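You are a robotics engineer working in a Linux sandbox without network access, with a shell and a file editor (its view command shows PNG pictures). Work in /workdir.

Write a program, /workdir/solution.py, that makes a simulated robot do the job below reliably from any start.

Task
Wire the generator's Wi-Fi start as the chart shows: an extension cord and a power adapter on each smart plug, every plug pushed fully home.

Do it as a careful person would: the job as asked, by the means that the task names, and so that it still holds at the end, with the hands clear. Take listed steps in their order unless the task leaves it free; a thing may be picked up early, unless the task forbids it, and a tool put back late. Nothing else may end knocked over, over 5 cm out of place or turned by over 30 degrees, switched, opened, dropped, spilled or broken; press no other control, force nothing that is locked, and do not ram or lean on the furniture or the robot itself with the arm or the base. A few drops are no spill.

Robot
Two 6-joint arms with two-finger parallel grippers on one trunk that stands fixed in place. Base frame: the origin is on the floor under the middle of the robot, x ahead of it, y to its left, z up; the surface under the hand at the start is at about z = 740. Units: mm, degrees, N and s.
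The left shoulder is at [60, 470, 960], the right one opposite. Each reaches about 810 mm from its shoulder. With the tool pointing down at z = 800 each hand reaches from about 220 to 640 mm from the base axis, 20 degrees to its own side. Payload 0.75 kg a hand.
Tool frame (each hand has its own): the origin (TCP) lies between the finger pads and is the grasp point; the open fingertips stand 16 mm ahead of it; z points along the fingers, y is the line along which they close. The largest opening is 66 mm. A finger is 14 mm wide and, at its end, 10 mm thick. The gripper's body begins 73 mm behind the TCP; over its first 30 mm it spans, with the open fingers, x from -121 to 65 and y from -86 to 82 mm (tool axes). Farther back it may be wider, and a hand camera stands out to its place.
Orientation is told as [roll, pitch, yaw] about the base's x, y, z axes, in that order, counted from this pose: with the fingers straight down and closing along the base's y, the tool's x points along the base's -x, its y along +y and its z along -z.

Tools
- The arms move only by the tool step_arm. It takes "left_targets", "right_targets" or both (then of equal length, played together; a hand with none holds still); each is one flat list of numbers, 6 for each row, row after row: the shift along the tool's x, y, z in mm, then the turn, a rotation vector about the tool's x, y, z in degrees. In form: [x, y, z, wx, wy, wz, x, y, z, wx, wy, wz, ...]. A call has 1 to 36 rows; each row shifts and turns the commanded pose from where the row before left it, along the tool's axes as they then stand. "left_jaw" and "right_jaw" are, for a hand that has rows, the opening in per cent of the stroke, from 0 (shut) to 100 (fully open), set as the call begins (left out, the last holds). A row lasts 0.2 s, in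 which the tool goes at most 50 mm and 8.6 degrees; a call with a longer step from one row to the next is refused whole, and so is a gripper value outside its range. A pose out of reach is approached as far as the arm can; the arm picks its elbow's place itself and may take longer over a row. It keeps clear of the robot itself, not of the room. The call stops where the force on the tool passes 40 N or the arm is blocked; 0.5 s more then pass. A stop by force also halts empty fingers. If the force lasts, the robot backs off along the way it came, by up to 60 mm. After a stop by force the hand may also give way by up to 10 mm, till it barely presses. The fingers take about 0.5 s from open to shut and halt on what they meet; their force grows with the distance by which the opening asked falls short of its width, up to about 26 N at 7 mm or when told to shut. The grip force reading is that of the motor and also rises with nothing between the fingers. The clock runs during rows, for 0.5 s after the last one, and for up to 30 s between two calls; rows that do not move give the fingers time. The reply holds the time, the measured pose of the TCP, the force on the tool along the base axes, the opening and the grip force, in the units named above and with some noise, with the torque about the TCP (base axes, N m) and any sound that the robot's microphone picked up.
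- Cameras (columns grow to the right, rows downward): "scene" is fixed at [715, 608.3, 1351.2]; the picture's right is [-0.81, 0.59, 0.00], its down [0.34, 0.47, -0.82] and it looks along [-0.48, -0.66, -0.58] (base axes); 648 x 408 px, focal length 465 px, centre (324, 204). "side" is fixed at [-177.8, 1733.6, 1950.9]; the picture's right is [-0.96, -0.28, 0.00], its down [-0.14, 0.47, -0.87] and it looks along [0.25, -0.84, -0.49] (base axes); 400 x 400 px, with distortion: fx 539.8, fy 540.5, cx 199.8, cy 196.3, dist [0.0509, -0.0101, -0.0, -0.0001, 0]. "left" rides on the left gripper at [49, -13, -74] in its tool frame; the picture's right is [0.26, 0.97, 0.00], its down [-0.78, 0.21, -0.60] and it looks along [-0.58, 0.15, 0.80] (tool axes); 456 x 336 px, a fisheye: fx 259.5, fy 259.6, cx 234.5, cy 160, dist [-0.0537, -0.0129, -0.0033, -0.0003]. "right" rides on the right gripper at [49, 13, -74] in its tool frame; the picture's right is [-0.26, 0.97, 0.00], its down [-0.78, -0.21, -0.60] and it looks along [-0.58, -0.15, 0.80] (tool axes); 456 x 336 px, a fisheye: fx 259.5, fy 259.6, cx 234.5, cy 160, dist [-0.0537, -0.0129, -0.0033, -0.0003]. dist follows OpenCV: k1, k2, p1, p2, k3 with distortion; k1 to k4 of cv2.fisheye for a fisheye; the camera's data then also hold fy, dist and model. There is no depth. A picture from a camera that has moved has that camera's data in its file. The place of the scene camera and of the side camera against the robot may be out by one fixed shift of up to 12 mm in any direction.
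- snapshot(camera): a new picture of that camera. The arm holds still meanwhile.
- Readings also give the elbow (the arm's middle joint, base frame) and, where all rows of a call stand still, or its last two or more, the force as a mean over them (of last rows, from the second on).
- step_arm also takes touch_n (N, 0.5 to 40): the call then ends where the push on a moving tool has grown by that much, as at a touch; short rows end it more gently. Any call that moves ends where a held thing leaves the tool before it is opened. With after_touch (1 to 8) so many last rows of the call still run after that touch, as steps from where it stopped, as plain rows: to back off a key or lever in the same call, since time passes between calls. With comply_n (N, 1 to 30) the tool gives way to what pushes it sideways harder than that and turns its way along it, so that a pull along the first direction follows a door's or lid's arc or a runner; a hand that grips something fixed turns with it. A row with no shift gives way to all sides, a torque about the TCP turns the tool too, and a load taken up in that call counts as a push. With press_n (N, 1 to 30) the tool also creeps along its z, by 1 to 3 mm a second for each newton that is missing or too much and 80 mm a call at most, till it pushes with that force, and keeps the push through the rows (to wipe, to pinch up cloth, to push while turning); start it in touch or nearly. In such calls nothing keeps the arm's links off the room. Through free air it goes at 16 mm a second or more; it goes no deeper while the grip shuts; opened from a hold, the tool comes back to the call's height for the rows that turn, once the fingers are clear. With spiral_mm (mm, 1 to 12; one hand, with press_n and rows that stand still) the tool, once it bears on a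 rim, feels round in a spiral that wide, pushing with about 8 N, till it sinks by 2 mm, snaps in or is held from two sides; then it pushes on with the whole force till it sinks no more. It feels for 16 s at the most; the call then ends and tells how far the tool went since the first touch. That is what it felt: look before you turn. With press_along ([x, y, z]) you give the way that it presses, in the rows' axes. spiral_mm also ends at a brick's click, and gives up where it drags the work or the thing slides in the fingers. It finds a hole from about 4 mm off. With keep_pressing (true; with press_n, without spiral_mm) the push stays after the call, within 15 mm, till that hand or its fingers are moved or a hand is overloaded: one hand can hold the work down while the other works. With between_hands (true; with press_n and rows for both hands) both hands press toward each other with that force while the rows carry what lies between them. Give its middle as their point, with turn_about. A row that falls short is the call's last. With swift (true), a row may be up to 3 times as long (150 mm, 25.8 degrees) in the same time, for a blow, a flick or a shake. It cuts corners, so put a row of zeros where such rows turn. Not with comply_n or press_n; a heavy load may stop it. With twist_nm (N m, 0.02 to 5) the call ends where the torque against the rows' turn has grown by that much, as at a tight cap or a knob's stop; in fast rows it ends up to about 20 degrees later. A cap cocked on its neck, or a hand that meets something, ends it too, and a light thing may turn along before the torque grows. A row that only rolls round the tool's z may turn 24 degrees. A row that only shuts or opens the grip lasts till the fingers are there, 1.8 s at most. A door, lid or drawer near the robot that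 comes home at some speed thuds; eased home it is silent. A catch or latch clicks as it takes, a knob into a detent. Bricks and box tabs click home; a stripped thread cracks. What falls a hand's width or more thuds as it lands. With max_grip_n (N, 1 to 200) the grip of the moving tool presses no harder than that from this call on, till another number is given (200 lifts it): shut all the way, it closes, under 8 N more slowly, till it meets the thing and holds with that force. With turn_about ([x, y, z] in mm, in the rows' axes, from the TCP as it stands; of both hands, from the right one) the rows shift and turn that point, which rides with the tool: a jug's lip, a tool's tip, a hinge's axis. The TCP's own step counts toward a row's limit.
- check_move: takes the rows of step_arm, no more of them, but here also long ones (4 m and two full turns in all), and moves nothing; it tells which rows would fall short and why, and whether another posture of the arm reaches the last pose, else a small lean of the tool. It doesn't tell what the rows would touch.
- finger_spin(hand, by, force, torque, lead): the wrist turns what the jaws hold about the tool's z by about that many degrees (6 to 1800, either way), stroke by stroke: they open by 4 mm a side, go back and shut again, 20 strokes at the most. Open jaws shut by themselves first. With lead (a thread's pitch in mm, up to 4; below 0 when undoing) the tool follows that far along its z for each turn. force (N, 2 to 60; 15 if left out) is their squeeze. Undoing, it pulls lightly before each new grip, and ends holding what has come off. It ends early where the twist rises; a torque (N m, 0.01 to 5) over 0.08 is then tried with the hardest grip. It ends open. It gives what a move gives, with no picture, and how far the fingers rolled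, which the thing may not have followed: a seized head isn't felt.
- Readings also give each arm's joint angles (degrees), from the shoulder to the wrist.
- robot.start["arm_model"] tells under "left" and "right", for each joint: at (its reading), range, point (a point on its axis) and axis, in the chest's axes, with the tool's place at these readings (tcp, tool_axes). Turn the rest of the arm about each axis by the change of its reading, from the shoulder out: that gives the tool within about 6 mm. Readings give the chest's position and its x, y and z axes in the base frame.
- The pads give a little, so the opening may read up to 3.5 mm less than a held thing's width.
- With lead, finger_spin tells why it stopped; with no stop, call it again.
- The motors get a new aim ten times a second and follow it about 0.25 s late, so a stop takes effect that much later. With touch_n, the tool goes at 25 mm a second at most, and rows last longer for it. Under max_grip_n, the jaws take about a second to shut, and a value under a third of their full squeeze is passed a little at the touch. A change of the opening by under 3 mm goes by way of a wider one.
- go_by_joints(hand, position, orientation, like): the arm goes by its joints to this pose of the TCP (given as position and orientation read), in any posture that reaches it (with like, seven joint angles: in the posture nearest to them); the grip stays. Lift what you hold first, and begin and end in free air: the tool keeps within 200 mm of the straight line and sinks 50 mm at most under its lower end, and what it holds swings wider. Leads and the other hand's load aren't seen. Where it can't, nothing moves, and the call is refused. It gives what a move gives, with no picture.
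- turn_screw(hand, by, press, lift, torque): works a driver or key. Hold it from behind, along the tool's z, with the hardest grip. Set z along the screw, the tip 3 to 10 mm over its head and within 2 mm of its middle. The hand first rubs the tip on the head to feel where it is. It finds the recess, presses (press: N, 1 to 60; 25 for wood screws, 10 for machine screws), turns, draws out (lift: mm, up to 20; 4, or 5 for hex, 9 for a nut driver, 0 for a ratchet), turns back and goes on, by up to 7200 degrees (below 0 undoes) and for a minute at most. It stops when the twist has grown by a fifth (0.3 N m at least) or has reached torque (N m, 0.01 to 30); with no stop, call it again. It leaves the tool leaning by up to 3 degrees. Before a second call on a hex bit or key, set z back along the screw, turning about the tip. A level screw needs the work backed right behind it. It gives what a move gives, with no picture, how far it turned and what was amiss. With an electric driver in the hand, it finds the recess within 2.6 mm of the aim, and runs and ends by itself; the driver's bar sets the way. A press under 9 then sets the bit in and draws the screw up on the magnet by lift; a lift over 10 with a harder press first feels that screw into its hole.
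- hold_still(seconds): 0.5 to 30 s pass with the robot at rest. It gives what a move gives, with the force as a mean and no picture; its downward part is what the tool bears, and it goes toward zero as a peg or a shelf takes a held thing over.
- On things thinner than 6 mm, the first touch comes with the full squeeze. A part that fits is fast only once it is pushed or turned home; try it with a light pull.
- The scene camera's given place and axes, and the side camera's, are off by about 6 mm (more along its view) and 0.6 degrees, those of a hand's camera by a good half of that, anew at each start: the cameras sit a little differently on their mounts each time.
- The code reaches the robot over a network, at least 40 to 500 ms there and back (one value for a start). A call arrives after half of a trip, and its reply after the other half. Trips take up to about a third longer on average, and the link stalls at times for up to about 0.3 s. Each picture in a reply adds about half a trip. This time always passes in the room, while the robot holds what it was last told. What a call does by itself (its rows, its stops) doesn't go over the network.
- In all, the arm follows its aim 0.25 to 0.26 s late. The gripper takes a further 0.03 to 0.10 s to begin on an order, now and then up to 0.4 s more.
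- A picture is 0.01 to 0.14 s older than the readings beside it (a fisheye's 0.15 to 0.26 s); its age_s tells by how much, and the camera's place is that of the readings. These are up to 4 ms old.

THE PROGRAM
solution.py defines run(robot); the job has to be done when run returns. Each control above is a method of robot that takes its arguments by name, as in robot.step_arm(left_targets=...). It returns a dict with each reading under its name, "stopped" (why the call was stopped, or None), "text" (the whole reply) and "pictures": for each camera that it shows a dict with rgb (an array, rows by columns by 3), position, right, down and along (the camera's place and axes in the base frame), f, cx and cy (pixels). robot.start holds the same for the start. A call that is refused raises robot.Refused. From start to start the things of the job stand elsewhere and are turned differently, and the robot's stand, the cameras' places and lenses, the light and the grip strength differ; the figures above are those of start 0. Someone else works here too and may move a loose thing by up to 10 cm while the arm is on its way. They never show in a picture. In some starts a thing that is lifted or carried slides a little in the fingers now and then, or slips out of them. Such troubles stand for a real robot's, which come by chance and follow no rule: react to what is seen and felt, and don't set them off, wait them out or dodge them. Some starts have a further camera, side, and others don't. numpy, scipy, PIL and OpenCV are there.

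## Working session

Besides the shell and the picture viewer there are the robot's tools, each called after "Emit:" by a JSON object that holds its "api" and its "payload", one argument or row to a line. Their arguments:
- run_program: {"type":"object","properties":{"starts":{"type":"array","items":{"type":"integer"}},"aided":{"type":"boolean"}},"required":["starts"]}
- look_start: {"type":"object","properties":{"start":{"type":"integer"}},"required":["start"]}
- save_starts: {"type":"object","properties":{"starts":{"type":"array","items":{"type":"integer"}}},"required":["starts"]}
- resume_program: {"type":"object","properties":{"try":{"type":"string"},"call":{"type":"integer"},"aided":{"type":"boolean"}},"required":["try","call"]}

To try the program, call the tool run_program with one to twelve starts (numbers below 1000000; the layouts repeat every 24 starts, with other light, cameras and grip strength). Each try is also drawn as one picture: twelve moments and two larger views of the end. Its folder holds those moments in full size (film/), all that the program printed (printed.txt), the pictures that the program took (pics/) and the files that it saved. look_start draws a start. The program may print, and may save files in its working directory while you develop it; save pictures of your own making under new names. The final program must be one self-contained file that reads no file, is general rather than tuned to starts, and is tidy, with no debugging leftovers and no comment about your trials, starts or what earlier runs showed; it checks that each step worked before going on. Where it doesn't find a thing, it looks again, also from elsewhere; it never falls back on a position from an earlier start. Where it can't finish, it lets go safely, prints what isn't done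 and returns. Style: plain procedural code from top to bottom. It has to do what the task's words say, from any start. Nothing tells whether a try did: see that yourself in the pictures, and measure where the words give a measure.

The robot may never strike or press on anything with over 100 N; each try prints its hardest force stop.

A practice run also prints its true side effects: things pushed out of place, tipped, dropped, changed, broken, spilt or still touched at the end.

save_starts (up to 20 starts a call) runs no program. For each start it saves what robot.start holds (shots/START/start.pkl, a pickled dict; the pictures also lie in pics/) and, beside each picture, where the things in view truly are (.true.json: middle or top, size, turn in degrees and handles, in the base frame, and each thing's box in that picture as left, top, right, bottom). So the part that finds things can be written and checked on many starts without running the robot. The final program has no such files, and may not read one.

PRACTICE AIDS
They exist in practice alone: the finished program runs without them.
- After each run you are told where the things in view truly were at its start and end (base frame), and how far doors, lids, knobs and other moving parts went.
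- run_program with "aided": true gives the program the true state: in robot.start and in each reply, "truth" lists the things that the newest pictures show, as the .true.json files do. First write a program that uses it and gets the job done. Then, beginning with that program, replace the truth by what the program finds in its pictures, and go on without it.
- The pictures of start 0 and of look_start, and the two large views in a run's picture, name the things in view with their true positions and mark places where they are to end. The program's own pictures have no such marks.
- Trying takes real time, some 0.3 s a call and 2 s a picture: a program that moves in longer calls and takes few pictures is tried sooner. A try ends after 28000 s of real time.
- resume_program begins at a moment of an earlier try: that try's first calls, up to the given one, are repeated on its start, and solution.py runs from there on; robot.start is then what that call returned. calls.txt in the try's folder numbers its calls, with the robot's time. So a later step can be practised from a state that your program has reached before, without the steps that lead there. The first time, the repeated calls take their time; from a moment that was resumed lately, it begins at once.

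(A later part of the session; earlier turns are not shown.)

```bash
cd /workdir && cat src/d_detect.py src/e_arms.py
```

```text
# ---------------------------------------------------------------- finding shapes on the bench

BENCH = 740.
CELL = 3.
GRID = np.stack(np.meshgrid(np.arange(150, 801, CELL), np.arange(-600, 541, CELL), indexing='ij'), -1)


def materials(view):
    """For each material, where the picture shows it."""
    if 'materials' not in view:
        r, g, b = cv2.split(np.log(cv2.GaussianBlur(view['rgb'], (0, 0), .6) + .05))
        warm, sunny, light = r - g, g - b, (r + g + b) / 3
        greenish = (sunny - warm > .22) & (warm < -.08) & (sunny > .02)
        plain = (abs(warm) < .16) & (abs(sunny) < .2) & (warm + sunny > -.24)
        view['materials'] = {
            'orange': (warm > .1) & (sunny > .25), 'red': (warm > .22) & (sunny < .25),
            'green': greenish & (g > -.1), 'white': plain & (light > .15),
            'moss': (sunny - warm > .13) & (warm < -.07) & (sunny > .02) & (g < .35),
            'black': (light < -.75) & ~greenish | plain & (light < .25),
            'card': (abs(warm - .03) < .1) & (abs(sunny - .12) < .17) & (light > -.15),
            'bench': (warm + sunny < -.24) & (sunny < -.05) & (light > -.75)}
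    return view['materials']


def plan_view(view, material, height):
    """A map of the plane at this height: 1 where it shows the material, -1 where not, 0 where it is out of sight."""
    if height not in view['maps']:
        seen = carry(inverse(view['camera']), np.dstack([GRID, np.full(GRID.shape[:2], BENCH + height)]))
        pixels = project(view, seen)
        view['maps'][height] = pixels, (sample(view['masked'], pixels) == 0) & (seen[..., 2] > 30)
    pixels, shown = view['maps'][height]
    return np.int8(shown) * (2 * np.int8(sample(np.uint8(materials(view)[material]), pixels)) - 1)


def tally(view, shape, yaws):
    """How well the shape's spots agree with the picture, from -1 to 1, for each yaw and cell of the grid."""
    pad = int(max(length(point) for point, _, _ in shape['spots']) / CELL) + 2
    planes = {key: np.pad(plan_view(view, key[0], key[1] + shape['rest']), pad)
              for key in {(material, point[2]) for point, material, _ in shape['spots']}}
    scores = np.zeros((len(yaws), *GRID.shape[:2]), np.int8)
    for score, yaw in zip(scores, yaws):
        R = turn((0, 0, yaw))
        for point, material, sign in shape['spots']:
            i, j = np.round((R @ point)[:2] / CELL).astype(int) + pad
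            score += sign * planes[material, point[2]][i:i + score.shape[0], j:j + score.shape[1]]
    return scores / np.float32(len(shape['spots']))


def candidates(view, shape, count):
    """Poses in which the shape may lie, by its colours."""
    yaws = np.arange(0, 360, 10)
    scores = tally(view, shape, yaws)
    for _ in range(count):
        k, i, j = np.unravel_index(np.argmax(scores), scores.shape)
        if scores[k, i, j] < .4:
            return
        yield pose((*GRID[i, j], BENCH + shape['rest']), (0, 0, yaws[k]))
        scores[np.arange(k - 4, k + 5) % len(yaws), max(i - 7, 0):i + 8, max(j - 7, 0):j + 8] = 0


def colour_share(view, shape, T, sign=1):
    """The share of the shape's visible spots of this sign that agree with the picture."""
    chosen = [spot for spot in shape['spots'] if spot[2] == sign and spot[1] != 'bench']
    pixels = project(view, carry(T, np.reshape([point for point, _, _ in chosen], (-1, 3))))
    cols, rows = np.clip(np.round(pixels).astype(int), 0, np.subtract(view['masked'].shape[::-1], 1)).T
    agree = [materials(view)[material][row, col] == (sign > 0)
             for (_, material, _), row, col in zip(chosen, rows, cols) if not view['masked'][row, col]]
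    return np.mean(agree) if agree else float(sign < 0)


def refine(view, shape, guess, radius, spread, turns=((0, 0, 0),), covering=()):
    """The best fit of a shape near a guess in the base frame, searched within a radius in pixels."""
    start = inverse(view['camera']) @ guess
    covering = view['covering'] + list(covering)
    poses = [start @ pose(rotation=vector) for vector in turns]
    if radius:
        poses = search(view, shape, poses, radius, covering, keep=2)
    fits = [fit(view, shape, T, spread, covering) for T in poses]
    best = max(fits, key=lambda found: found['match'], default={'T': start, 'match': 0., 'share': 0.})
    return {**best, 'view': view}


def seen_pose(found):
    return found['view']['camera'] @ found['T']


def grounded(shape, found):
    """A sighting's pose, slid along the line of sight toward the bench by as much as its distance may be wrong."""
    T = seen_pose(found)
    sight = middle(shape, T) - found['view']['camera'][:3, 3]
    height = middle(shape, T)[2] - BENCH - shape['rest']
    return pose(sight * np.clip(height / max(-sight[2], 1), -.04, .025)) @ T


def middle(shape, T):
    return carry(T, shape['solids'][0][0].mean(0) * (1, 1, 0))


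def prong_match(found):
    """From -1 to 1: whether a pair of prongs shows in front of a cord's end."""
    covering = found['view']['covering'] + covers(SHAPES['green socket'], found['T'])
    match, share = edge_equations(found['view'], {'solids': BLADES, 'marks': []}, found['T'], covering, 1.)[2:]
    return np.clip((match - .3) * 4, -1, 1) * share


def mated(found):
    """Whether a cord's end has a smart plug on it."""
    T = seen_pose(found)
    front = inverse(found['view']['camera']) @ pose(T[:3, 3], (0, 0, heading(T) + 180))
    return any(colour_share(found['view'], SHAPES[colour + ' smart plug'], front) > .7 for colour in ('green', 'red'))


def detect(view, shape, round_shape, expected):
    """Fits of the shape where it is expected or its colours suggest it. A round shape may lie on its side or askew."""
    turns = [(roll, 0, yaw) for yaw in (-8, 0, 8) for roll in ((0, 90) if round_shape else (0,))]
    spread = (12, 12, 12, 10, 6, 12) if round_shape else (12, 12, 12, 3, 3, 12)
    about_face = pose(middle(shape, np.eye(4)) * (2, 2, 0), (0, 0, 180))
    results = []
    for guess in [*expected, *candidates(view, shape, 5)]:
        found = refine(view, shape, guess, 8, spread, turns)
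        if found['match'] > .45 and not round_shape:
            found = max(found, refine(view, shape, seen_pose(found) @ about_face, 0, spread), key=lambda f: f['match'])
        if found['match'] > .5 and found['share'] > .55 and colour_share(view, shape, found['T']) > .55:
            sight = seen_pose(found)[:3, 3] - view['camera'][:3, 3]
            steep = min(1, -sight[2] / length(sight) + .2)
            apart = min(1, colour_share(view, shape, found['T'], -1) + .25)
            results.append({**found, 'quality': found['match'] * found['share'] ** .5 * steep * apart})
    return results


# ---------------------------------------------------------------- the arms
# Joint angles and tool poses are the true ones: the readings plus the bias that the cameras reveal.

SIDE = {'left': 1., 'right': -1.}
OTHER = {'left': 'right', 'right': 'left'}
LINKS = [(2, (0, 0, 0)), (1, (60, 0, 300)), (1, (0, 0, 0)), (0, (300, 0, 0)), (1, (0, 0, 0)), (0, (200, 0, 0))]
WRIST_TO_TOOL = np.array([[0., 0, 1], [0, 1, 0], [-1, 0, 0]])
LOWEST = np.array([-170, -100, -85, -170, 8, -170.])
HIGHEST = np.array([170, 68, 85, 170, 120, 170.])
STIFFNESS = np.array([150, 300, 300, 60, 130, 12.5])  # N m a radian
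FRICTION = np.array([.16, 1., .35, .1, .17, .1])  # degrees by which a joint trails its aim
SAG = np.array([.05, -.7, .2, 0, -.1, 0])
USUAL_LEAD = np.array([SAG - FRICTION, SAG + FRICTION])  # of the aim over the joint, turning either way
LEAD_SPREAD = np.array([.5, .8, .8, 1.5, .8, 1.2])
STROKE = 66.2
ROBOT = {}
ARMS = {}
HEARD = set()


class Trouble(Exception):
    """A step went wrong and has to be tried again."""


def attempt_to(action, *arguments):
    try:
        action(*arguments)
    except Trouble as trouble:
        print(f'Trouble: {trouble}.')
        return False
    return True


def frames(hand, joints):
    """The frame of each joint and, last, of the tool."""
    result = [pose((60, 470 * SIDE[hand], 960))]
    for (axis, link), angle in zip(LINKS, joints):
        R = turn(np.eye(3)[axis] * angle)
        result.append(result[-1] @ pose(R @ link, R))
    return result[:-1] + [result[-1] @ pose(rotation=WRIST_TO_TOOL)]


def forward(hand, joints):
    return frames(hand, joints)[-1]


def solve(hand, T):
    """Joint angles for a tool pose. One out of reach gets a stretched elbow, beyond its range."""
    wrist = T[:3, 3] - 200 * T[:3, 2] - (60, 470 * SIDE[hand], 960)
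    upper, bend, span = np.hypot(60, 300), np.arctan2(60, 300), length(wrist)
    shoulder = np.arccos(min((upper ** 2 + span ** 2 - 300 ** 2) / (2 * upper * span), 1))
    elbow = np.arccos(max((upper ** 2 + 300 ** 2 - span ** 2) / (2 * upper * 300), -1))
    rise = np.arctan2(wrist[2], length(wrist[:2]))
    q = np.degrees([np.arctan2(wrist[1], wrist[0]), np.pi / 2 - rise - shoulder - bend, np.pi / 2 - elbow + bend])
    R = (turn((0, 0, q[0])) @ turn((0, q[1] + q[2], 0))).T @ T[:3, :3] @ WRIST_TO_TOOL.T
    return np.r_[q, np.degrees([np.arctan2(R[1, 0], -R[2, 0]), np.arccos(np.clip(R[0, 0], -1, 1)),
                                np.arctan2(R[0, 1], R[0, 2])])]


def solve_near(hand, T, joints):
    """The same for a pose close to a posture. Rather than swing right round, the wrist stays at its limit."""
    q = solve(hand, T)
    q[[3, 5]] = np.clip(joints + wrap(q - joints), -174, 174)[[3, 5]]
    return q


def slack(joints):
    """Degrees left to the nearest limit. A nearly stretched elbow counts as one."""
    return min((joints - LOWEST).min(), (HIGHEST - joints).min(), (joints[2] + 72) / 2.5)


def twist(hand, T):
    """How far the wrist is wound up at a tool pose, in degrees."""
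    return solve(hand, T)[[3, 5]].sum() * SIDE[hand]


def jacobian(hand, joints, point):
    """Shift (mm a radian) and turn of a point that rides with the tool, for each joint, in base axes."""
    chain = frames(hand, joints)
    axes = np.array([T[:3, axis] for T, (axis, _) in zip(chain, LINKS)])
    return np.c_[np.cross(axes, point - np.array([T[:3, 3] for T in chain[:-1]])), axes].T


def leaning(position, direction, tilt):
    """A tool pose with the fingers leaning toward a direction. A positive tilt puts the camera on top."""
    return pose(position, turn((0, 0, direction + 180)) @ turn((0, tilt, 0)) @ np.diag([-1., 1, -1]))


def raised(T, height):
    return pose((0, 0, height)) @ T


def read_joints(hand):
    reply = ROBOT['reply']
    R = Rotation.from_euler('xyz', reply[hand + '_orientation'], degrees=True).as_matrix()
    return solve(hand, pose(reply[hand + '_position'], R @ np.diag([-1., 1, -1])))


def joints_now(hand):
    return read_joints(hand) + ARMS[hand]['bias']


def tool_now(hand):
    return forward(hand, joints_now(hand))


def opening_now(hand):
    return ROBOT['reply'][hand + '_opening']


def force_now(hand):
    return np.array(ROBOT['reply'][hand + '_force'])


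def aim_for(hand, joints, way=0):
    """The aim that leaves the joints at these angles when each comes from the given way (-1 to 1)."""
    low, high = ARMS[hand]['lead']
    return joints - ARMS[hand]['bias'] + (low + high) / 2 + (high - low) / 2 * way


def divide(hand, waypoints, pace):
    """Joint angles along the waypoints in steps of at most pace mm, and a turn to match."""
    path = []
    for a, b in zip(waypoints, waypoints[1:]):
        poses = [forward(hand, a + (b - a) * t) for t in np.linspace(0, 1, 9)]
        steps = np.array([offset(inverse(p) @ q) for p, q in zip(poses, poses[1:])]) * 8
        count = int(max(np.linalg.norm(steps[:, :3], axis=1).max() / pace, abs(b - a).max() / 12,
                        np.linalg.norm(steps[:, 3:], axis=1).max() / min(7, pace / 2))) + 1
        path += [a + (b - a) * (k + 1) / count for k in range(count)]
    return path


def listen(reply):
    """A plug snaps as it goes home, and pops as it is pulled out."""
    HEARD.update(sound for sound in ('snap', 'pop') if sound in str(reply.get('heard')))
    return reply


def drive(aims, pace=35, rest=2, **options):
    """Takes one or both arms through lists of aims."""
    paths = {hand: divide(hand, [ARMS[hand]['aim']] + list(aims[hand]), pace) for hand in aims}
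    count = max(map(len, paths.values())) + rest
    for first in range(0, count, 36):
        parts = {hand: (path + path[-1:] * count)[first:min(first + 36, count)] for hand, path in paths.items()}
        for hand, part in parts.items():
            poses = [forward(hand, q) for q in [ARMS[hand]['aim']] + part]
            options[hand + '_targets'] = [float(v) for a, b in zip(poses, poses[1:]) for v in offset(inverse(a) @ b)]
        try:
            reply = ROBOT['reply'] = listen(ROBOT['robot'].step_arm(**options))
        except ROBOT['robot'].Refused as refusal:
            raise Trouble(f'a move was refused ({refusal})')
        failure = reply['stopped'] or 'out of reach' in reply['text'] and 'the arm fell short'
        for hand, part in parts.items():
            ARMS[hand]['aim'] = read_joints(hand) if failure else part[-1]
        if failure:
            raise Trouble(failure)


def jaw(hand, opening):
    return {hand + '_jaw': float(np.clip(100 * opening / STROKE, 0, 100))}


def grip(hand, opening):
    drive({hand: [ARMS[hand]['aim']]}, rest=4, **jaw(hand, opening))


def learn_lead(hand, way, gain):
    """Notes how far the joints that have just turned the given way trail their aims.
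    What friction cannot explain is put down to the aim itself, which is known only by adding up the steps."""
    arm = ARMS[hand]
    miss = np.clip(arm['aim'] - aim_for(hand, joints_now(hand), way), -1, 1)
    lead = arm['lead'] + gain * miss * np.where([way < 0, way > 0], 1, .5)
    arm['lead'] = np.clip(lead, USUAL_LEAD - LEAD_SPREAD, USUAL_LEAD + LEAD_SPREAD)
    arm['aim'] = arm['aim'] - np.where(way < 0, *(lead - arm['lead']))


def follow(hand, waypoints, pace=35, **options):
    """Goes through lists of joint angles in free air."""
    changes = np.diff([joints_now(hand)] + list(waypoints), axis=0)
    drive({hand: [aim_for(hand, q, np.clip(change / .05, -1, 1)) for q, change in zip(waypoints, changes)]},
          pace, **options)


def line(hand, start, end):
    """Joint angles along a straight line between two tool poses."""
    change = offset(inverse(start) @ end)
    count = int(length(change[:3]) / 20 + length(change[3:]) / 10) + 1
    path = [solve(hand, start)]
    for k in range(count):
        path.append(solve_near(hand, start @ step(change * (k + 1) / count), path[-1]))
    return path[1:]


def go_straight(hand, T, pace=15, **options):
    follow(hand, line(hand, tool_now(hand), T), pace, **options)


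def run_up(hand, T, direction, attempt):
    """Comes to a pose with every joint turning the way it will go on along a direction, so friction is repeatable."""
    q = solve_near(hand, T, joints_now(hand))
    rate = solve_near(hand, pose(direction) @ T, q) - q
    way = np.where(rate < 0, -1., 1.)
    back = way * np.maximum(8 * abs(rate), (.3, 1.2, .6, .8, .5, .8))
    approach = [aim_for(hand, q - back * share, way) for share in (1, .75, .5, .33, .2, .08, 0)]
    drive({hand: [aim_for(hand, q - back, -way)] * 2 + approach}, pace=12)
    learn_lead(hand, way, max(.9 / (1 + .6 * attempt), .3))


def onward(hand, T):
    """The aims that continue a run-up to a pose."""
    return [ARMS[hand]['aim'] + q - joints_now(hand) for q in line(hand, tool_now(hand), T)]


def give(hand, point, force):
    """How far the joints' aims must lead to push with a force (N) at a point."""
    return np.degrees(jacobian(hand, joints_now(hand), point)[:3].T @ force / 1000 / STIFFNESS)


def relax(hands):
    """Lets the arms stay where they are without pushing."""
    drive({hand: [aim_for(hand, joints_now(hand))] for hand in hands}, pace=4)
```

```bash
cd /workdir && cat src/f_room.py src/g_look.py
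```

```text
# ---------------------------------------------------------------- what is where, and keeping clear of it

PLACES = {}  # each thing's pose
SEATS = {}  # for what is plugged in: its host, and its pose in the host's axes
LOOSE = set()  # what is in its socket, but perhaps not home
RELEASES = {}  # for a plug in a box: the tool's pose and its grasp as it let go
SNAGS = []  # where a fingertip came down on something unseen
FUMBLES = []  # holds that failed to move a thing
LAID = []  # things that were moved, and where to
PLATFORM = (-200, -600, BENCH), (185, 600, 840)
FIXTURES = {'outlet': 'left', 'relay': 'right'}  # the boxes, and the hand that serves each
TABS = (-22, -86, -40), (4, 86, -32)  # by which a box is screwed down
TRAIL = (-170, -3, -8), (-50, 3, -2)  # where a cord runs behind its end
NEAR_EDGE = 262
LEAD_REACH, CORD_REACH = 500, 380  # how far an adapter's lead and an extension cord reach without strain


def kind_of(name):
    return name if name in SHAPES else name.split()[-1]


def family(name):
    """'cord', 'smart plug', 'adapter', 'barrel' or the name of a fixture."""
    kind = kind_of(name)
    return 'smart plug' if 'smart' in kind else 'cord' if ' ' in kind else kind


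def members(name):
    """A thing and what is plugged into it, each with its pose in the thing's axes."""
    return [(name, np.eye(4))] + [(other, T) for other, (host, T) in SEATS.items() if host == name]


def note_place(name, T):
    for other, inside in members(name):
        PLACES[other] = T @ inside


def tethered(name, T):
    """Whether a thing can lie at T without straining a lead or cord that is plugged in at its other end."""
    ties = [(inside, other.replace(near, far), reach) for other, inside in members(name)
            for near, far, reach in (('adapter', 'barrel', LEAD_REACH), ('socket', 'plug', CORD_REACH)) if near in other]
    return all(length(carry(T @ inside, (-47, 0, 0)) - PLACES[end][:3, 3]) < reach
               for inside, end, reach in ties if end in SEATS)


def shape_of(name):
    """A thing's shape with what is plugged into it."""
    shape = SHAPES[kind_of(name)]
    if len(members(name)) == 1:
        return shape
    solids = [(carry(T, solid), mix) for other, T in members(name)
              for solid, mix in SHAPES[kind_of(other)]['solids'] if len(solid) > 4 or other == name]
    hosts = members(name) if family(name) == 'smart plug' else members(name)[:1]
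    return {**shape, 'solids': solids,
            'spots': [(tuple(carry(T, point).round(1)), material, sign) for other, T in hosts
                      for point, material, sign in SHAPES[kind_of(other)]['spots'] if sign > 0 and material != 'bench']}


def brick(low, high, count=(2, 2, 2)):
    return np.stack(np.meshgrid(*map(np.linspace, low, high, count)), -1).reshape(-1, 3)


@cache
def bounds(kind):
    """The corners of a simple solid around a kind of thing."""
    solids = [solid for solid, mix in SHAPES[kind]['solids'] if mix]
    return brick(np.vstack(solids).min(0), np.vstack(solids).max(0)) if solids else SHAPES[kind]['solids'][0][0]


def walls(points):
    """Twelve planes that bound a solid with up to eight corners."""
    return np.resize(ConvexHull(points).equations, (12, 4))


HAND_BLOCKS = [(np.eye(4), (-26, -86, -104), (26, 86, -73), (4, 14, 3)),
               (np.eye(4), (-33, -33, -235), (33, 33, -104), (3, 3, 7)),
               (pose((-88, 0, -114), (0, 27, 0)), (-30, -31, -29), (30, 31, 29), (7, 7, 6)),
               (pose((54, 0, -79)), (-24, -25, -12), (14, 25, 12), (4, 5, 3))]


def finger_points(opening):
    return np.array([(x * (7 + (16 - z) / 3), side * (opening / 2 + y * (10 - min(z, 0) * .42)), z)
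                     for z in range(16, -62, -6) for x in np.linspace(-1, 1, 7) for y in (0, .5, 1) for side in (-1, 1)
                     if y == 1 or abs(x) == 1])


@cache
def hand_points(opening):
    """Points all over the hand and between its fingertips, in the tool's axes."""
    between = brick((-5, -opening / 2, 4), (5, opening / 2, 10), (2, 7, 2))
    return np.vstack([finger_points(opening), between] + [carry(T, brick(*block)) for T, *block in HAND_BLOCKS])


def load_points(name):
    """Points all over a thing and what is plugged into it, in its own axes."""
    return np.vstack([carry(T, brick(bounds(kind_of(other))[0], bounds(kind_of(other))[-1], (5, 4, 3)))
                      for other, T in members(name)])


def laden_points(hand):
    """Points all over a hand and what it holds, in the tool's axes."""
    arm = ARMS[hand]
    points = hand_points(round(opening_now(hand)))
    return np.vstack([points, carry(arm['grasp'], load_points(arm['holds']))]) if arm['holds'] else points


def obstacles(without=(), hands=(), shrink=0):
    """The things that lie about, except the named ones, and the given hands, as bounding planes.
    Loose things may be shrunk, and cords left out, to let the fingers nudge them aside."""
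    skipped = [other for name in [*without, *(arm['holds'] for arm in ARMS.values())] if name
               for other, _ in members(name)]
    room = [walls(carry(T, bounds(kind_of(name)))) + (0, 0, 0, shrink * (' ' in name and name not in SEATS))
            for name, T in PLACES.items() if name not in skipped]
    room += [walls(brick(*PLATFORM))] + [walls(carry(PLACES[box], brick(*TABS))) for box in FIXTURES if box in PLACES]
    if not shrink:
        room += [walls(brick(point - 4, point + 4)) for point in SNAGS]
        room += [walls(carry(T, brick(*TRAIL))) for name, T in PLACES.items()
                 if family(name) == 'cord' and name not in skipped and T[2, 3] < BENCH + 25]
    for hand in hands:
        fingers_and_load = laden_points(hand)[laden_points(hand)[:, 2] > -65]
        blocks = [carry(T, brick(low, high)) for T, low, high, _ in HAND_BLOCKS]
        room += [walls(carry(tool_now(hand), points))
                 for points in blocks + [brick(fingers_and_load.min(0), fingers_and_load.max(0))]]
    return np.reshape(room, (-1, 12, 4))


def clearance(points, room):
    """The least distance from the points to the obstacles; below zero inside one."""
    if not len(room):
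        return np.inf
    return float((room.reshape(-1, 4) @ np.c_[points, np.ones(len(points))].T).reshape(len(room), 12, -1).max(1).min())


def ease(hand, poses, points, room, floor=3):
    """How freely a hand takes all these poses: 1 with room to spare, below 0 not at all."""
    joints = [solve(hand, T) for T in poses]
    result = min(1, min(map(slack, joints)) / 12, 3 - np.ptp(joints, axis=0).max() / 20)
    floor = np.where(points[:, 2] < -65, max(floor, 2), floor)
    for T in poses:
        if result > 0:
            placed = carry(T, points)
            result = min(result, (clearance(placed, room) - 2) / 10, ((placed[:, 2] - floor).min() - BENCH) * 10)
    return result


def travel(hand, goal, pace=35, **options):
    """Goes to a tool pose up, over and down, as low as keeps clear of everything."""
    room, points, start = obstacles(hands=[OTHER[hand]]), laden_points(hand), tool_now(hand)
    routes = []
    for rise in (0, 30, 60, 100, 150):
        top = min(start[2, 3], goal[2, 3]) + rise
        first, last = (raised(T, max(0, top - T[2, 3])) for T in (start, goal))
        over = [solve(hand, first), solve(hand, last)]
        path = divide(hand, over, 20)
        gaps = [min(clearance(placed, room), placed[:, 2].min() - BENCH)
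                for placed in (carry(forward(hand, q), points) for q in path)]
        if rise == 0 or min(map(slack, over)) > -8:
            routes.append((min(min(gaps), 22) - rise / 25,
                           line(hand, start, first)[:int(top - start[2, 3] > 1) * 99] + over[1:]
                           + line(hand, last, goal)[:int(top - goal[2, 3] > 1) * 99]))
    follow(hand, max(routes, key=lambda route: route[0])[1], pace, **options)


# ---------------------------------------------------------------- looking

ALIKE = [('green smart plug',), ('red smart plug',), ('green socket', 'green plug'), ('orange socket', 'orange plug'),
         ('START adapter', 'STOP adapter'), ('START barrel', 'STOP barrel')]
CORD_PLUGS = ('green plug', 'orange plug')
MOUNTS = {'left': pose((48.55, -12.87, -73.9), (-31.147, -23.986, 72.427)),
          'right': pose((48.55, 12.87, -73.9), (-25.684, -33.359, 100.793))}
BIAS_SPREAD = np.array([.7, .7, .7, 2, 2, 2])


def find_mount(hand, picture):
    """Where the camera truly sits on the hand, from the fingertips in its picture."""
    view, shape, given = develop(picture), fingers(STROKE), inverse(MOUNTS[hand])
    fits = [fit(view, shape, T, (4, 4, 4, .3, .3, .3), prior=given)
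            for T in [given] + search(view, shape, [given], 25)]
    return inverse(max(fits, key=lambda found: found['match'])['T'])


def place_camera(view):
    arm = ARMS[view['hand']]
    view['tool'] = forward(view['hand'], view['joints'] + arm['bias'])
    view['camera'] = view['tool'] @ arm['mount']
    view['maps'] = {}


def look(hand, picture=None):
    """A view from a hand's camera, with what the two hands hide in it."""
    view = develop(picture or listen(ROBOT['robot'].snapshot(camera=hand))['pictures'][hand])
    view.update(hand=hand, joints=read_joints(hand))
    place_camera(view)
    other = inverse(view['camera']) @ tool_now(OTHER[hand])
    body = {'solids': [(carry(T, brick(low, high)), None) for T, low, high, _ in HAND_BLOCKS]}
    view['covering'] = (covers(fingers(opening_now(hand)), inverse(ARMS[hand]['mount']))
                        + covers(fingers(opening_now(OTHER[hand])), other) + covers(body, other))
    pixels = np.dstack(np.indices(view['blank'].shape)[::-1])
    view['masked'] = view['blank'] | hidden(rays(view, pixels), view['covering'], .015)
    return view


def look_at(hand, point, direction, distance):
    """Takes a view of a point from as steeply above as the arm can, leaning about the given way."""
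    room, points = obstacles(hands=[OTHER[hand]]), hand_points(STROKE)
    for swing, tilt in sorted(product((0, 25, -25, 50, -50, 90, -90), (25, 10, -5, -20)),
                              key=lambda choice: abs(choice[0]) / 40 - choice[1] / 15):
        T = leaning((0, 0, 0), direction + swing, tilt)
        T = pose(point - carry(T @ MOUNTS[hand], np.multiply((0, -.17, .985), distance))) @ T
        if ease(hand, [T, raised(T, -25)], points, room) > .7:
            travel(hand, T, **jaw(hand, STROKE))
            return look(hand)
    return None


def park(hand):
    T = leaning((330, 330 * SIDE[hand], 930), -90 * SIDE[hand], 35)
    if length(offset(inverse(T) @ tool_now(hand))) > 25:
        travel(hand, T, **jaw(hand, STROKE))


def sightings(views, name):
    """Everything that the views show of this thing's kind."""
    shape = shape_of(name)
    if family(name) == 'cord':
        shape = SHAPES[name.replace('plug', 'socket')]
    expected = [PLACES[other] for names in ALIKE if name in names for other in names if other in PLACES]
    return [found for view in views for found in detect(view, shape, family(name) == 'cord', expected)
            if family(name) != 'cord' or not mated(found)]


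def plausible(name, found, within):
    """Whether a sighting lies at about the right height, and not on the chart."""
    shape = SHAPES[kind_of(name)]
    centre = middle(shape, seen_pose(found))
    height = seen_pose(found)[2, 3] - BENCH - shape['rest']
    if name in FIXTURES:
        return abs(height) < within and centre[1] * SIDE[FIXTURES[name]] > 80
    on_chart = centre[0] > 650
    if 'chart' in PLACES:
        x, y, _ = carry(inverse(PLACES['chart']), centre)
        on_chart = x > 5 and abs(y) < 225
    return -within < height < within + 30 and not on_chart


def assign(names, seen, least):
    """Gives the best distinct sightings to the loose ones among things that look alike; returns those it placed."""
    shape = SHAPES[kind_of(names[0])]
    held = [arm['holds'] for arm in ARMS.values()]
    loose = [name for name in names if name not in SEATS and name not in held]
    taken = [middle(shape, PLACES[name]) for name in names if name not in loose]
    chosen = []
    for found in sorted(seen, key=lambda found: -found['quality']):
        centre = middle(shape, seen_pose(found))
        if (found['quality'] > least and plausible(names[0], found, 10) and len(chosen) < len(loose)
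                and all(length(centre - other) > 20 for other in taken)):
            taken.append(centre)
            chosen.append(found)

    def cost(name, found):
        way = min(length(seen_pose(found)[:3, 3] - PLACES[name][:3, 3]), 150) if name in PLACES else 0
        return way + (100 * prong_match(found) * (1 if 'socket' in name else -1) if family(name) == 'cord' else 0)

    order = min(permutations(loose, len(chosen)), key=lambda order: sum(map(cost, order, chosen)))
    pairs = [(name, found) for name, found in zip(order, chosen) if family(name) != 'cord' or cost(name, found) < 135]
    for name, found in pairs:
        note_place(name, grounded(shape, found))
    return [name for name, _ in pairs]


def calibrate_arms(marks):
    """Finds the joints' biases under which all sightings of each flat thing agree and lie level on the bench."""
    names = sorted({name for name, _ in marks})
    starts = {name: seen_pose(found) for name, found in sorted(marks, key=lambda mark: mark[1]['quality'])}
    views = {id(found['view']): found['view'] for _, found in marks}
    noise = np.diag([1, 1, 2, .5, .5, .5])
    weights = [np.linalg.cholesky(np.linalg.inv(np.linalg.inv(found['H'] + 1e-4 * np.eye(6)) + noise)).T
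               for _, found in marks]

    def misses(values):
        biases = dict(zip(SIDE, values[:12].reshape(2, 6)))
        cameras = {key: forward(view['hand'], view['joints'] + biases[view['hand']]) @ ARMS[view['hand']]['mount']
                   for key, view in views.items()}
        lying = {name: pose((x, y, BENCH + SHAPES[kind_of(name)]['rest']), (0, 0, yaw))
                 for name, (x, y, yaw) in zip(names, values[12:].reshape(-1, 3))}
        return np.concatenate([values[:12] / np.tile(BIAS_SPREAD, 2)] + [
            weight @ offset(inverse(cameras[id(found['view'])] @ found['T']) @ lying[name])
            for weight, (name, found) in zip(weights, marks)])

    values = np.concatenate([ARMS[hand]['bias'] for hand in SIDE]
                            + [(*starts[name][:2, 3], heading(starts[name])) for name in names])
    for loss in ('soft_l1', 'cauchy'):
        values = least_squares(misses, values, loss=loss, max_nfev=15).x
    for hand, bias in zip(SIDE, values[:12].reshape(2, 6)):
        ARMS[hand]['bias'] = bias


def find_chart(views):
    yaws = np.arange(-40, 41, 2)
    scores = sum(tally(view, SHAPES['chart'], yaws) for view in views)
    k, i, j = np.unravel_index(np.argmax(scores), scores.shape)
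    PLACES['chart'] = pose((*GRID[i, j], BENCH), (0, 0, yaws[k]))


def interpret(views, seen):
    """Calibrates the arms on what the survey saw and places everything; tells whether all was found."""
    PLACES.clear()
    marks = [(name, found) for name in ('outlet', 'relay', 'green smart plug', 'red smart plug')
             for view in views for found in sorted(seen[name], key=lambda found: -found['quality'])
             if found['view'] is view and found['quality'] > .5 and plausible(name, found, 25)]
    for _ in range(2):
        calibrate_arms(list({(name, id(found['view'])): (name, found) for name, found in marks[::-1]}.values()))
        for view in views:
            place_camera(view)
        PLACES.clear()
        find_chart(views)
        marks = []
        for names in ALIKE + [(name,) for name in FIXTURES]:
            marks += [(name, found) for name in assign(names, seen[names[0]], .55) if family(name) != 'cord'
                      for found in sorted(seen[names[0]], key=lambda found: -found['quality'])
                      if found['quality'] > .5 and length(offset(inverse(PLACES[name]) @ seen_pose(found))) < 20]
    return len(PLACES) == 13


def pair_leads():
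    """Each adapter lies side by side with its own barrel plug; the nearer pair is taken for START."""
    adapters = sorted((PLACES['START adapter'], PLACES['STOP adapter']), key=lambda T: T[0, 3])
    barrels = min(permutations((PLACES['START barrel'], PLACES['STOP barrel'])), key=lambda order: sum(
        np.sqrt(length(offset(inverse(a) @ b) - (0, -64, -9, 0, 0, 0))) for a, b in zip(adapters, order)))
    for label, adapter_pose, barrel_pose in zip(('START', 'STOP'), adapters, barrels):
        PLACES[label + ' adapter'], PLACES[label + ' barrel'] = adapter_pose, barrel_pose


def survey(views):
    """Looks over the bench with both hands, again from other sides while anything is missing."""
    spots_to_see = {'left': [(380, 140, -90), (550, 200, 180), (480, 0, -100), (400, 60, 190)],
                    'right': [(360, -220, 90), (550, -290, 180), (520, -160, 100), (480, -20, 100)]}
    seen = {name: sightings(views, name) for name in [names[0] for names in ALIKE] + list(FIXTURES)}
    for swing, distance in ((0, 270), (-35, 220), (30, 300)):
        for hand in SIDE:
            for x, y, direction in spots_to_see[hand]:
                view = look_at(hand, np.array((x, y, BENCH + 20)), direction + swing * SIDE[hand], distance)
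                if view:
                    views.append(view)
                    for name in seen:
                        seen[name] += sightings([view], name)
                    view['maps'].clear()
            park(hand)
        if interpret(views, seen):
            pair_leads()
            for box in FIXTURES:
                PLACES[box] = pose((*PLACES[box][:2, 3], BENCH + SHAPES[box]['rest']), (0, 0, heading(PLACES[box])))
            return True
    return False


def glance(hand, name, point, swing=0, distance=200):
    """Looks at a point and notes all that lies there; tells whether the named thing was among it."""
    view = look_at(hand, point, (swing - 90) * SIDE[hand], distance)
    return name in [other for names in ALIKE if view and any(other not in SEATS for other in names)
                    for other in assign(names, sightings([view], names[0]), .58 if name in names else .66)]


def find(hand, name):
    """Looks for a thing where it was last seen, then round about."""
    last = middle(SHAPES[kind_of(name)], PLACES[name])
    near = [((0, 0), 0, 200), ((0, 0), -50, 270), ((-60, 70), 0, 250), ((-60, -70), 0, 250), ((70, 0), -90, 250)]
    trips = [(hand, last + (*shift, 0), swing, distance) for shift, swing, distance in near]
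    trips += [(looker, np.array((x, y * SIDE[looker], BENCH)), 0, 280) for looker in (hand, OTHER[hand])
              if not ARMS[looker]['holds'] for x in (320, 450, 580) for y in (0, 170, 340)]
    for looker, point, swing, distance in trips:
        if looker != hand:
            park(hand)
        seen = glance(looker, name, point, swing, distance)
        if looker != hand:
            park(looker)
        if seen:
            return
    raise Trouble(f'the {name} is nowhere to be seen')


def begin(robot):
    ROBOT.update(robot=robot, reply=robot.start)
    for record in (PLACES, SEATS, LOOSE, RELEASES, HEARD):
        record.clear()
    for hand in SIDE:
        ARMS[hand] = {'aim': read_joints(hand), 'bias': np.zeros(6), 'holds': None, 'grasp': None, 'lead': USUAL_LEAD,
                      'mount': find_mount(hand, robot.start['pictures'][hand])}
    return [look(hand, robot.start['pictures'][hand]) for hand in SIDE]
```

```bash
cd /workdir && cat src/h_handle.py
```

```text
# ---------------------------------------------------------------- picking up and putting down

# The fingers lean toward the thing's x axis turned by facing and swing; the pads meet it at point, where it is
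# width across; the fingertips stay above the bench by clear; the wrist is wound up by no more than twist.
Grasp = namedtuple('Grasp', 'point width facing swing tilt clear cost twist', defaults=[360])
CORDED_TWIST = 50  # a wrist wound farther would have to swing a cord the long way round
PADS = {'cord': ((-14, 0), 26.6, 2.), 'barrel': ((-12, 0), 12.6, 1.5),
        'smart plug': ((-18.5, 5.1), 61.7, 3.), 'adapter': ((-18, 0), 55.4, 3.)}


def working_grasps(name, facing=0):
    """The grasps that leave a thing's mating face free and in the camera's sight."""
    point, width, clear = PADS[family(name)]
    swings = {'barrel': (0, 5, -5, 10, -10, 20, -20), 'cord': (0, 4, -4)}.get(family(name), (0,))
    corded = any(family(other) != 'smart plug' for other, _ in members(name))
    most = CORDED_TWIST if corded else 360
    return [Grasp(point, width, facing, swing, tilt, clear, abs(swing) * width / 300 + cost, most)
            for tilt, cost in {35: 0, 32: .15, 39: .15, 43: .4, 29.5: .45}.items() for swing in swings]


def next_grasps(name):
    """The hand and the plainest grasp for a loose thing's next joint, if it has one to make."""
    joined = [family(other) for other, _ in members(name)]
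    if joined[0] == 'smart plug':
        takers = [('left', 180)] if 'adapter' not in joined else [('right', 0)] if 'cord' not in joined else []
    else:
        takers = [('left' if joined[0] == 'cord' else 'right', 0)]
    return [(hand, working_grasps(name, facing)[0]) for hand, facing in takers]


def carrying_grasps(name, by_cord=True):
    """The grasps that serve just to move a thing: also by its tail, cord or prongs, or across its faces."""
    point, width, clear = PADS[family(name)]
    holds = [(point, width, 0, clear, 0)] + {
        'cord': [((-40, 0), 17, 0, 3, .3), ((-75, 0), 8, 0, 1.5, .8), ((-105, 0), 8, 0, 1.5, 1)][:3 if by_cord else 1],
        'barrel': [],
        'smart plug': [((-18.5, 22), 37.1, 90, 9, .1), ((-18.5, -19), 37.1, 90, 9, .2)],
        'adapter': [((-18, y), 35.9, 90, 9, .2) for y in (-20, 20)]}[family(name)]
    grasps = [Grasp(point, width, facing + flip, swing, tilt, clear, cost + abs(tilt) / 150 + abs(swing) / 40)
              for point, width, facing, clear, cost in holds if not facing or len(members(name)) == 1
              for flip in (0, 180) for swing in ((0, 12, -12) if width < 40 else (0,))
              for tilt in (0, 12, -12, 24, -24, 35, -35, -43, -50)]
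    if name in CORD_PLUGS:
        grasps += [Grasp((13, 0), 14, facing, 0, tilt, 3, .7)
                   for facing, tilt in ((180, 24), (180, 35), (0, -24), (0, -35), (0, -43))]
    return [grasp for grasp in grasps if in_sight(name, grasp)]


def in_sight(name, grasp):
    """Whether the camera sees the thing well from just above a grasp."""
    camera = hovering(grasp_pose(name, np.eye(4), grasp), 25) @ MOUNTS['left']
    _, down, along = middle(SHAPES[kind_of(name)], inverse(camera))
    return abs(down) < .6 * along


def grasp_opening(grasp):
    spare = 20 if grasp.facing % 180 else max(10.5, -.3 * grasp.point[0])
    return min(round(grasp.width + spare + abs(grasp.swing) / 4), STROKE)


def grasp_pose(name, T, grasp):
    """The tool's pose for a grasp on a thing that lies at T."""
    up = T[:3, 2] * np.sign(T[2, 2]) if family(name) in ('smart plug', 'adapter') else np.array((0, 0, 1.))
    side = np.cross(up, T[:3, 0]) / length(np.cross(up, T[:3, 0]))
    frame = pose(carry(T, (*grasp.point, 0)), np.c_[T[:3, 0], side, np.cross(T[:3, 0], side)])
    tilt = np.radians(grasp.tilt)
    reach = (SHAPES[kind_of(name)]['rest'] - grasp.clear - 7 * abs(np.sin(tilt))) / np.cos(tilt)
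    return frame @ leaning((0, 0, 0), grasp.facing + grasp.swing, grasp.tilt) @ pose((0, 0, reach - 16))


def downward(T):
    """The way to come down to a grasp so that the camera keeps the thing in sight."""
    way = T[:3, :3] @ (-.574, 0, .819) - (0, 0, 1)
    return way / length(way)


def hovering(T, height):
    return pose(height * downward(T) / downward(T)[2]) @ T


def grasp_ease(hand, name, T, grasp, room):
    goal = grasp_pose(name, T, grasp)
    if twist(hand, goal) > grasp.twist:
        return -1
    return ease(hand, [goal, hovering(goal, 25), hovering(goal, 50)], hand_points(grasp_opening(grasp)), room, floor=-6)


def best_grasps(hands, name, grasps, room, least):
    """The hands and grasps that can take a thing where it lies with the least ease given, the best first."""
    rated = [(grasp.cost - freedom + FUMBLES.count((hand, name, grasp.point, grasp.facing)), hand, grasp)
             for hand in hands for grasp in grasps
             for freedom in [grasp_ease(hand, name, PLACES[name], grasp, room)] if freedom > least]
    return [(hand, grasp) for _, hand, grasp in sorted(rated)]


def places_near(name, T, turns):
    """Flat poses for a thing round about a pose, each with how far off it is, the nearest first."""
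    shifts = np.arange(-200, 201, 20)
    shape = SHAPES[kind_of(name)]
    centre = middle(shape, np.eye(4)) * (1, 1, 0)
    x, y, _ = carry(T, centre)
    for way, dx, dy, yaw in sorted((np.hypot(dx, dy) + abs(yaw), dx, dy, yaw)
                                   for dx, dy, yaw in product(shifts, shifts, turns)):
        place = pose((x + dx, y + dy, BENCH + shape['rest']), (0, 0, heading(T) + yaw)) @ pose(-centre)
        if NEAR_EDGE < x + dx < 580 and -420 < y + dy < 330 and tethered(name, place):
            yield way, place


def graspable(hand, name, grasps):
    """A test of places: could the hand take the thing there, even if its cord springs it round a little?"""
    room = obstacles([name])
    springs = [(0, .6)] + [(yaw, 0) for yaw in (12, -12) if family(name) in ('cord', 'barrel')]
    return lambda T: any(all(grasp_ease(hand, name, T @ pose(rotation=(0, 0, yaw)), grasp, room) > least
                             for yaw, least in springs) for grasp in grasps)


def out_of_the_way(name, other, grasp):
    """A test of places: would the thing there leave room for a grasp on another?"""
    solids = np.array([walls(carry(T, solid)) for member, T in members(name)
                       for solid in [bounds(kind_of(member))] + [brick(*TRAIL)] * (family(member) == 'cord')])
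    needed = carry(grasp_pose(other, PLACES[other], grasp), hand_points(grasp_opening(grasp)))
    return lambda T: clearance(carry(inverse(T), needed), solids) > 8


def loose_others(name):
    """The other things that are not plugged in, the nearest first."""
    return sorted((other for other in PLACES if ' ' in other and other != name and other not in SEATS),
                  key=lambda other: length(PLACES[other][:3, 3] - PLACES[name][:3, 3]))


def free_place(hand, name, grasp, suits):
    """The nearest place that passes a test, where a hand can lay a thing clear of others.
    Places are shunned where it would spoil a grasp to come, or from which it had to be moved again."""
    room, body = obstacles([name]), load_points(name)
    wishes = [out_of_the_way(name, other, later) for other in loose_others(name) for taker, later in next_grasps(other)
              if grasp_ease(taker, other, PLACES[other], later, obstacles([name, other])) > .15]
    start = twist(hand, grasp_pose(name, PLACES[name], grasp))
    corded = any(family(other) == 'cord' for other, _ in members(name))
    turns = (0, 15, -15, 30, -30) + ((45, -45) if corded else (60, -60, 90, -90, 135, -135, 180))
    best, least = None, np.inf
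    for way, T in places_near(name, PLACES[name], turns):
        if way > least:
            break
        placed = carry(T, body)
        gap = clearance(placed, room)
        repeats = sum(other == name and length(point - T[:3, 3]) < 45 for other, point in LAID)
        cost = way + 4 * max(30 - gap, 0) + 100 * repeats
        if (gap > 8 and cost < least and placed[:, 0].min() > NEAR_EDGE and suits(T)
                and grasp_ease(hand, name, T, grasp, room) > .15
                and abs(twist(hand, grasp_pose(name, T, grasp)) - start) < 200):
            cost += 70 * sum(not wish(T) for wish in wishes)
            if cost < least:
                best, least = T, cost
    return best


def sight(hand, name, radius, least):
    """Looks at a thing from close by and notes where it lies."""
    view, shape = look(hand), shape_of(name)
    round_shape = family(name) in ('cord', 'barrel')
    turns = [(roll, 0, yaw) for yaw in ((-8, 0, 8) if radius > 10 else (0,))
             for roll in ((0, 90) if family(name) == 'cord' and radius > 10 else (0,))]
    found = refine(view, shape, PLACES[name], radius, (6, 6, 3, 8 if round_shape else 2, 3, 6), turns)
    if found['match'] < (least if colour_share(view, shape, found['T']) > .5 else .75):
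        raise Trouble(f'the {name} is not where it was')
    note_place(name, grounded(shape, found))


def take(hand, name, grasp, working):
    """Comes down on a thing, guided by the camera, shuts the fingers and lifts it."""
    def goal():
        return grasp_pose(name, PLACES[name], grasp)

    over = 2 * SHAPES[kind_of(name)]['rest'] - grasp.clear + 4
    room_to_err = np.clip((grasp_opening(grasp) - grasp.width) / 6, .8, 2)
    travel(hand, hovering(goal(), over + 30), **jaw(hand, grasp_opening(grasp)))
    sight(hand, name, 30, .55 if working else .4)
    for attempt in range(8):
        run_up(hand, hovering(goal(), over), downward(goal()), attempt)
        sight(hand, name, 6, .55 if working else .4)
        miss = offset(inverse(hovering(goal(), over)) @ tool_now(hand))
        if abs(miss[1]) < room_to_err and length(miss[:3]) < 3 and length(miss[3:]) < 3:
            break
    else:
        raise Trouble(f'the hand does not settle over the {name}')
    for _ in range(2):
        drive({hand: onward(hand, goal())}, pace=8)
        if tool_now(hand)[2, 3] < goal()[2, 3] + 2.5 or force_now(hand)[2] > 7:
            break
    tips = carry(tool_now(hand), [(0, side * (opening_now(hand) / 2 + 2), 16) for side in (1, -1)])
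    if length(tool_now(hand)[:3, 3] - goal()[:3, 3]) < 13:
        grip(hand, 0)
    if length(tool_now(hand)[:3, 3] - goal()[:3, 3]) > 6.5 or opening_now(hand) > grasp.width + (2 if working else 10):
        SNAGS.extend(tips)
        raise Trouble(f'something is in the way at the {name}')
    flat = pose((0, 0, 0), (0 if PLACES[name][2, 2] > 0 or family(name) != 'smart plug' else 180, 0, 0))
    inside = inverse(grasp_pose(name, flat, grasp._replace(swing=0))) @ flat
    if family(name) == 'cord' and working and 18 < opening_now(hand) < 23:
        inside = inside @ pose(rotation=(90, 0, 0))
    elif opening_now(hand) < grasp.width - (4 if working else grasp.width / 2):
        raise Trouble(f'the fingers did not shut squarely on the {name}')
    ARMS[hand].update(holds=name, grasp=inside, hold=grasp._replace(swing=0))
    go_straight(hand, hovering(tool_now(hand), 30))


def held_pose(hand):
    return tool_now(hand) @ ARMS[hand]['grasp']


def held_shape(hand, host=None):
    """The shape of what a hand holds. Over a box its prongs look dark instead of bright."""
    shape = shape_of(ARMS[hand]['holds'])
    return {**shape, 'solids': [(solid, 'black' if mix == 'white' and host in FIXTURES else mix)
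                                for solid, mix in shape['solids']]}


def check_grasp(hand, host=None):
    """Measures how the thing sits in the fingers, where it may have slid or pivoted, and that it still sits well.
    At the host it has been measured before, and is taken to have shifted only if that fits better."""
    arm, view, shape = ARMS[hand], look(hand), held_shape(hand, host)
    pivots = range(-12, 13, 3) if family(arm['holds']) == 'cord' else [0]
    guesses = [tool_now(hand) @ pose((0, 0, 8), (0, angle, 0)) @ pose((0, 0, -8)) @ arm['grasp'] for angle in pivots]
    found = max((refine(view, shape, T, 16, (4, 4, 4, 2, 2, 2)) for T in guesses), key=lambda found: found['match'])
    if host:
        steady = refine(view, shape, held_pose(hand), 0, (2, 2, 1, 1, 1, 1))
        found = steady if steady['match'] > found['match'] - (.025 if len(pivots) > 1 else .08) else found
    if found['match'] < (.3 if host else .5):
        raise Trouble(f'the {arm["holds"]} is not seen in the fingers')
    arm['grasp'] = arm['mount'] @ found['T']
    pads = carry(inverse(arm['grasp']), (0, 0, 8))
    lean = np.degrees(np.arcsin(abs(arm['grasp'][2, 0])))
    if abs(pads[0] - arm['hold'].point[0]) > 7 or length(pads[1:] - (arm['hold'].point[1], 0)) > 9 or not 25 < lean < 52:
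        raise Trouble(f'the {arm["holds"]} has shifted in the fingers')


def let_go(hand):
    """Opens the fingers and draws the hand back."""
    arm = ARMS[hand]
    if arm['holds'] and arm['holds'] not in SEATS:
        note_place(arm['holds'], held_pose(hand))
    arm['holds'] = None
    grip(hand, opening_now(hand) + 12)
    T = tool_now(hand)
    go_straight(hand, raised(T @ pose((0, 0, -25)), 25))


def put_down(hand, T):
    arm = ARMS[hand]
    goal = grasp_pose(arm['holds'], T, arm['hold'])
    travel(hand, hovering(goal, 25), pace=25)
    go_straight(hand, goal, pace=8)
    let_go(hand)


def lay_down(hand):
    """Puts what the hand holds on the nearest free place; a smart plug where it can be taken for its next joint."""
    name, grasp = ARMS[hand]['holds'], ARMS[hand]['hold']
    note_place(name, held_pose(hand))
    tests = [graspable(taker, name, [later]) for taker, later in next_grasps(name) if family(name) == 'smart plug']
    for suits in tests + [lambda T: True]:
        place = free_place(hand, name, grasp, suits)
        if place is not None:
            return put_down(hand, place)
    raise Trouble(f'there is no room for the {name}')


def fetch(movers, name, suits, slack_mm, seen_by=None, by_cord=True):
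    """Moves a thing, with one of the given hands, to a place that passes a test; tells whether it could."""
    grasps = carrying_grasps(name, by_cord)
    for mover, grasp in best_grasps(movers, name, grasps, obstacles([name], shrink=slack_mm), 0)[:12:2]:
        place = free_place(mover, name, grasp, suits)
        if place is not None:
            park(OTHER[mover])
            if mover != seen_by:
                find(mover, name)
            FUMBLES.append((mover, name, grasp.point, grasp.facing))
            take(mover, name, grasp, False)
            put_down(mover, place)
            FUMBLES.pop()
            LAID.append((name, place[:3, 3]))
            if mover != seen_by:
                park(mover)
            return True
    return False


def hand_over(hand, name):
    """If this hand cannot even lift a thing, has the other lay it where it can."""
    grasps = carrying_grasps(name, by_cord=False)
    plain = [grasp for grasp in grasps if grasp.tilt in (0, 35) and grasp.cost < .25]
    return (not best_grasps([hand], name, grasps, obstacles([name], shrink=8), 0)
            and fetch([OTHER[hand]], name, graspable(hand, name, plain), 8))


def make_way(name):
    """Moves aside a loose neighbour that keeps the hands from a thing; tells whether it could."""
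    for other in loose_others(name)[:3]:
        for _, grasp in best_grasps(SIDE, name, carrying_grasps(name), obstacles([name, other], shrink=1), 0)[:1]:
            aside = out_of_the_way(other, name, grasp)
            if not aside(PLACES[other]) and fetch(SIDE, other, aside, 8):
                return True
    return False


def bring_closer(hand, name, facing):
    """Moves a thing at least part of the way to where a hand works best; tells whether it could."""
    def awkward(T):
        return length(T[:2, 3] - (410, 90 * SIDE[hand])) + 2 * abs(wrap(heading(T) + facing + 100 * SIDE[hand]))

    return fetch(SIDE, name, lambda T: awkward(T) < awkward(PLACES[name]) - 70, 8, hand)


def make_room(name):
    """Moves a near neighbour well away from a thing; tells whether it could."""
    def away(T):
        return length(T[:3, 3] - PLACES[name][:3, 3])

    return any(fetch(SIDE, other, lambda T: away(T) > max(away(PLACES[other]) + 70, 200), 8)
               for other in loose_others(name)[:3] if away(PLACES[other]) < 220)


def within_reach(hand, name, facing=0):
    """Finds a thing and, if need be, moves it until a working grasp is possible; returns that grasp."""
    grasps = working_grasps(name, facing)
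    busy = [other for other in SIDE if ARMS[other]['holds']]
    for _ in range(6):
        find(hand, name)
        for slack_mm, least in ((0, .15), (8, 0)):
            choices = best_grasps([hand], name, grasps, obstacles([name], busy, slack_mm), least)
            if choices:
                return choices[0][1]
            suits = graspable(hand, name, grasps[:1])
            if not busy and fetch(SIDE, name, suits, slack_mm, hand, by_cord=not slack_mm):
                break
        else:
            if busy or not (hand_over(hand, name) or make_way(name) or fetch(SIDE, name, suits, 8, hand)
                            or bring_closer(hand, name, facing) or make_room(name)):
                break
    raise Trouble(f'the {name} is out of reach')


def pick(hand, name, facing=0):
    take(hand, name, within_reach(hand, name, facing), True)
    check_grasp(hand)
```

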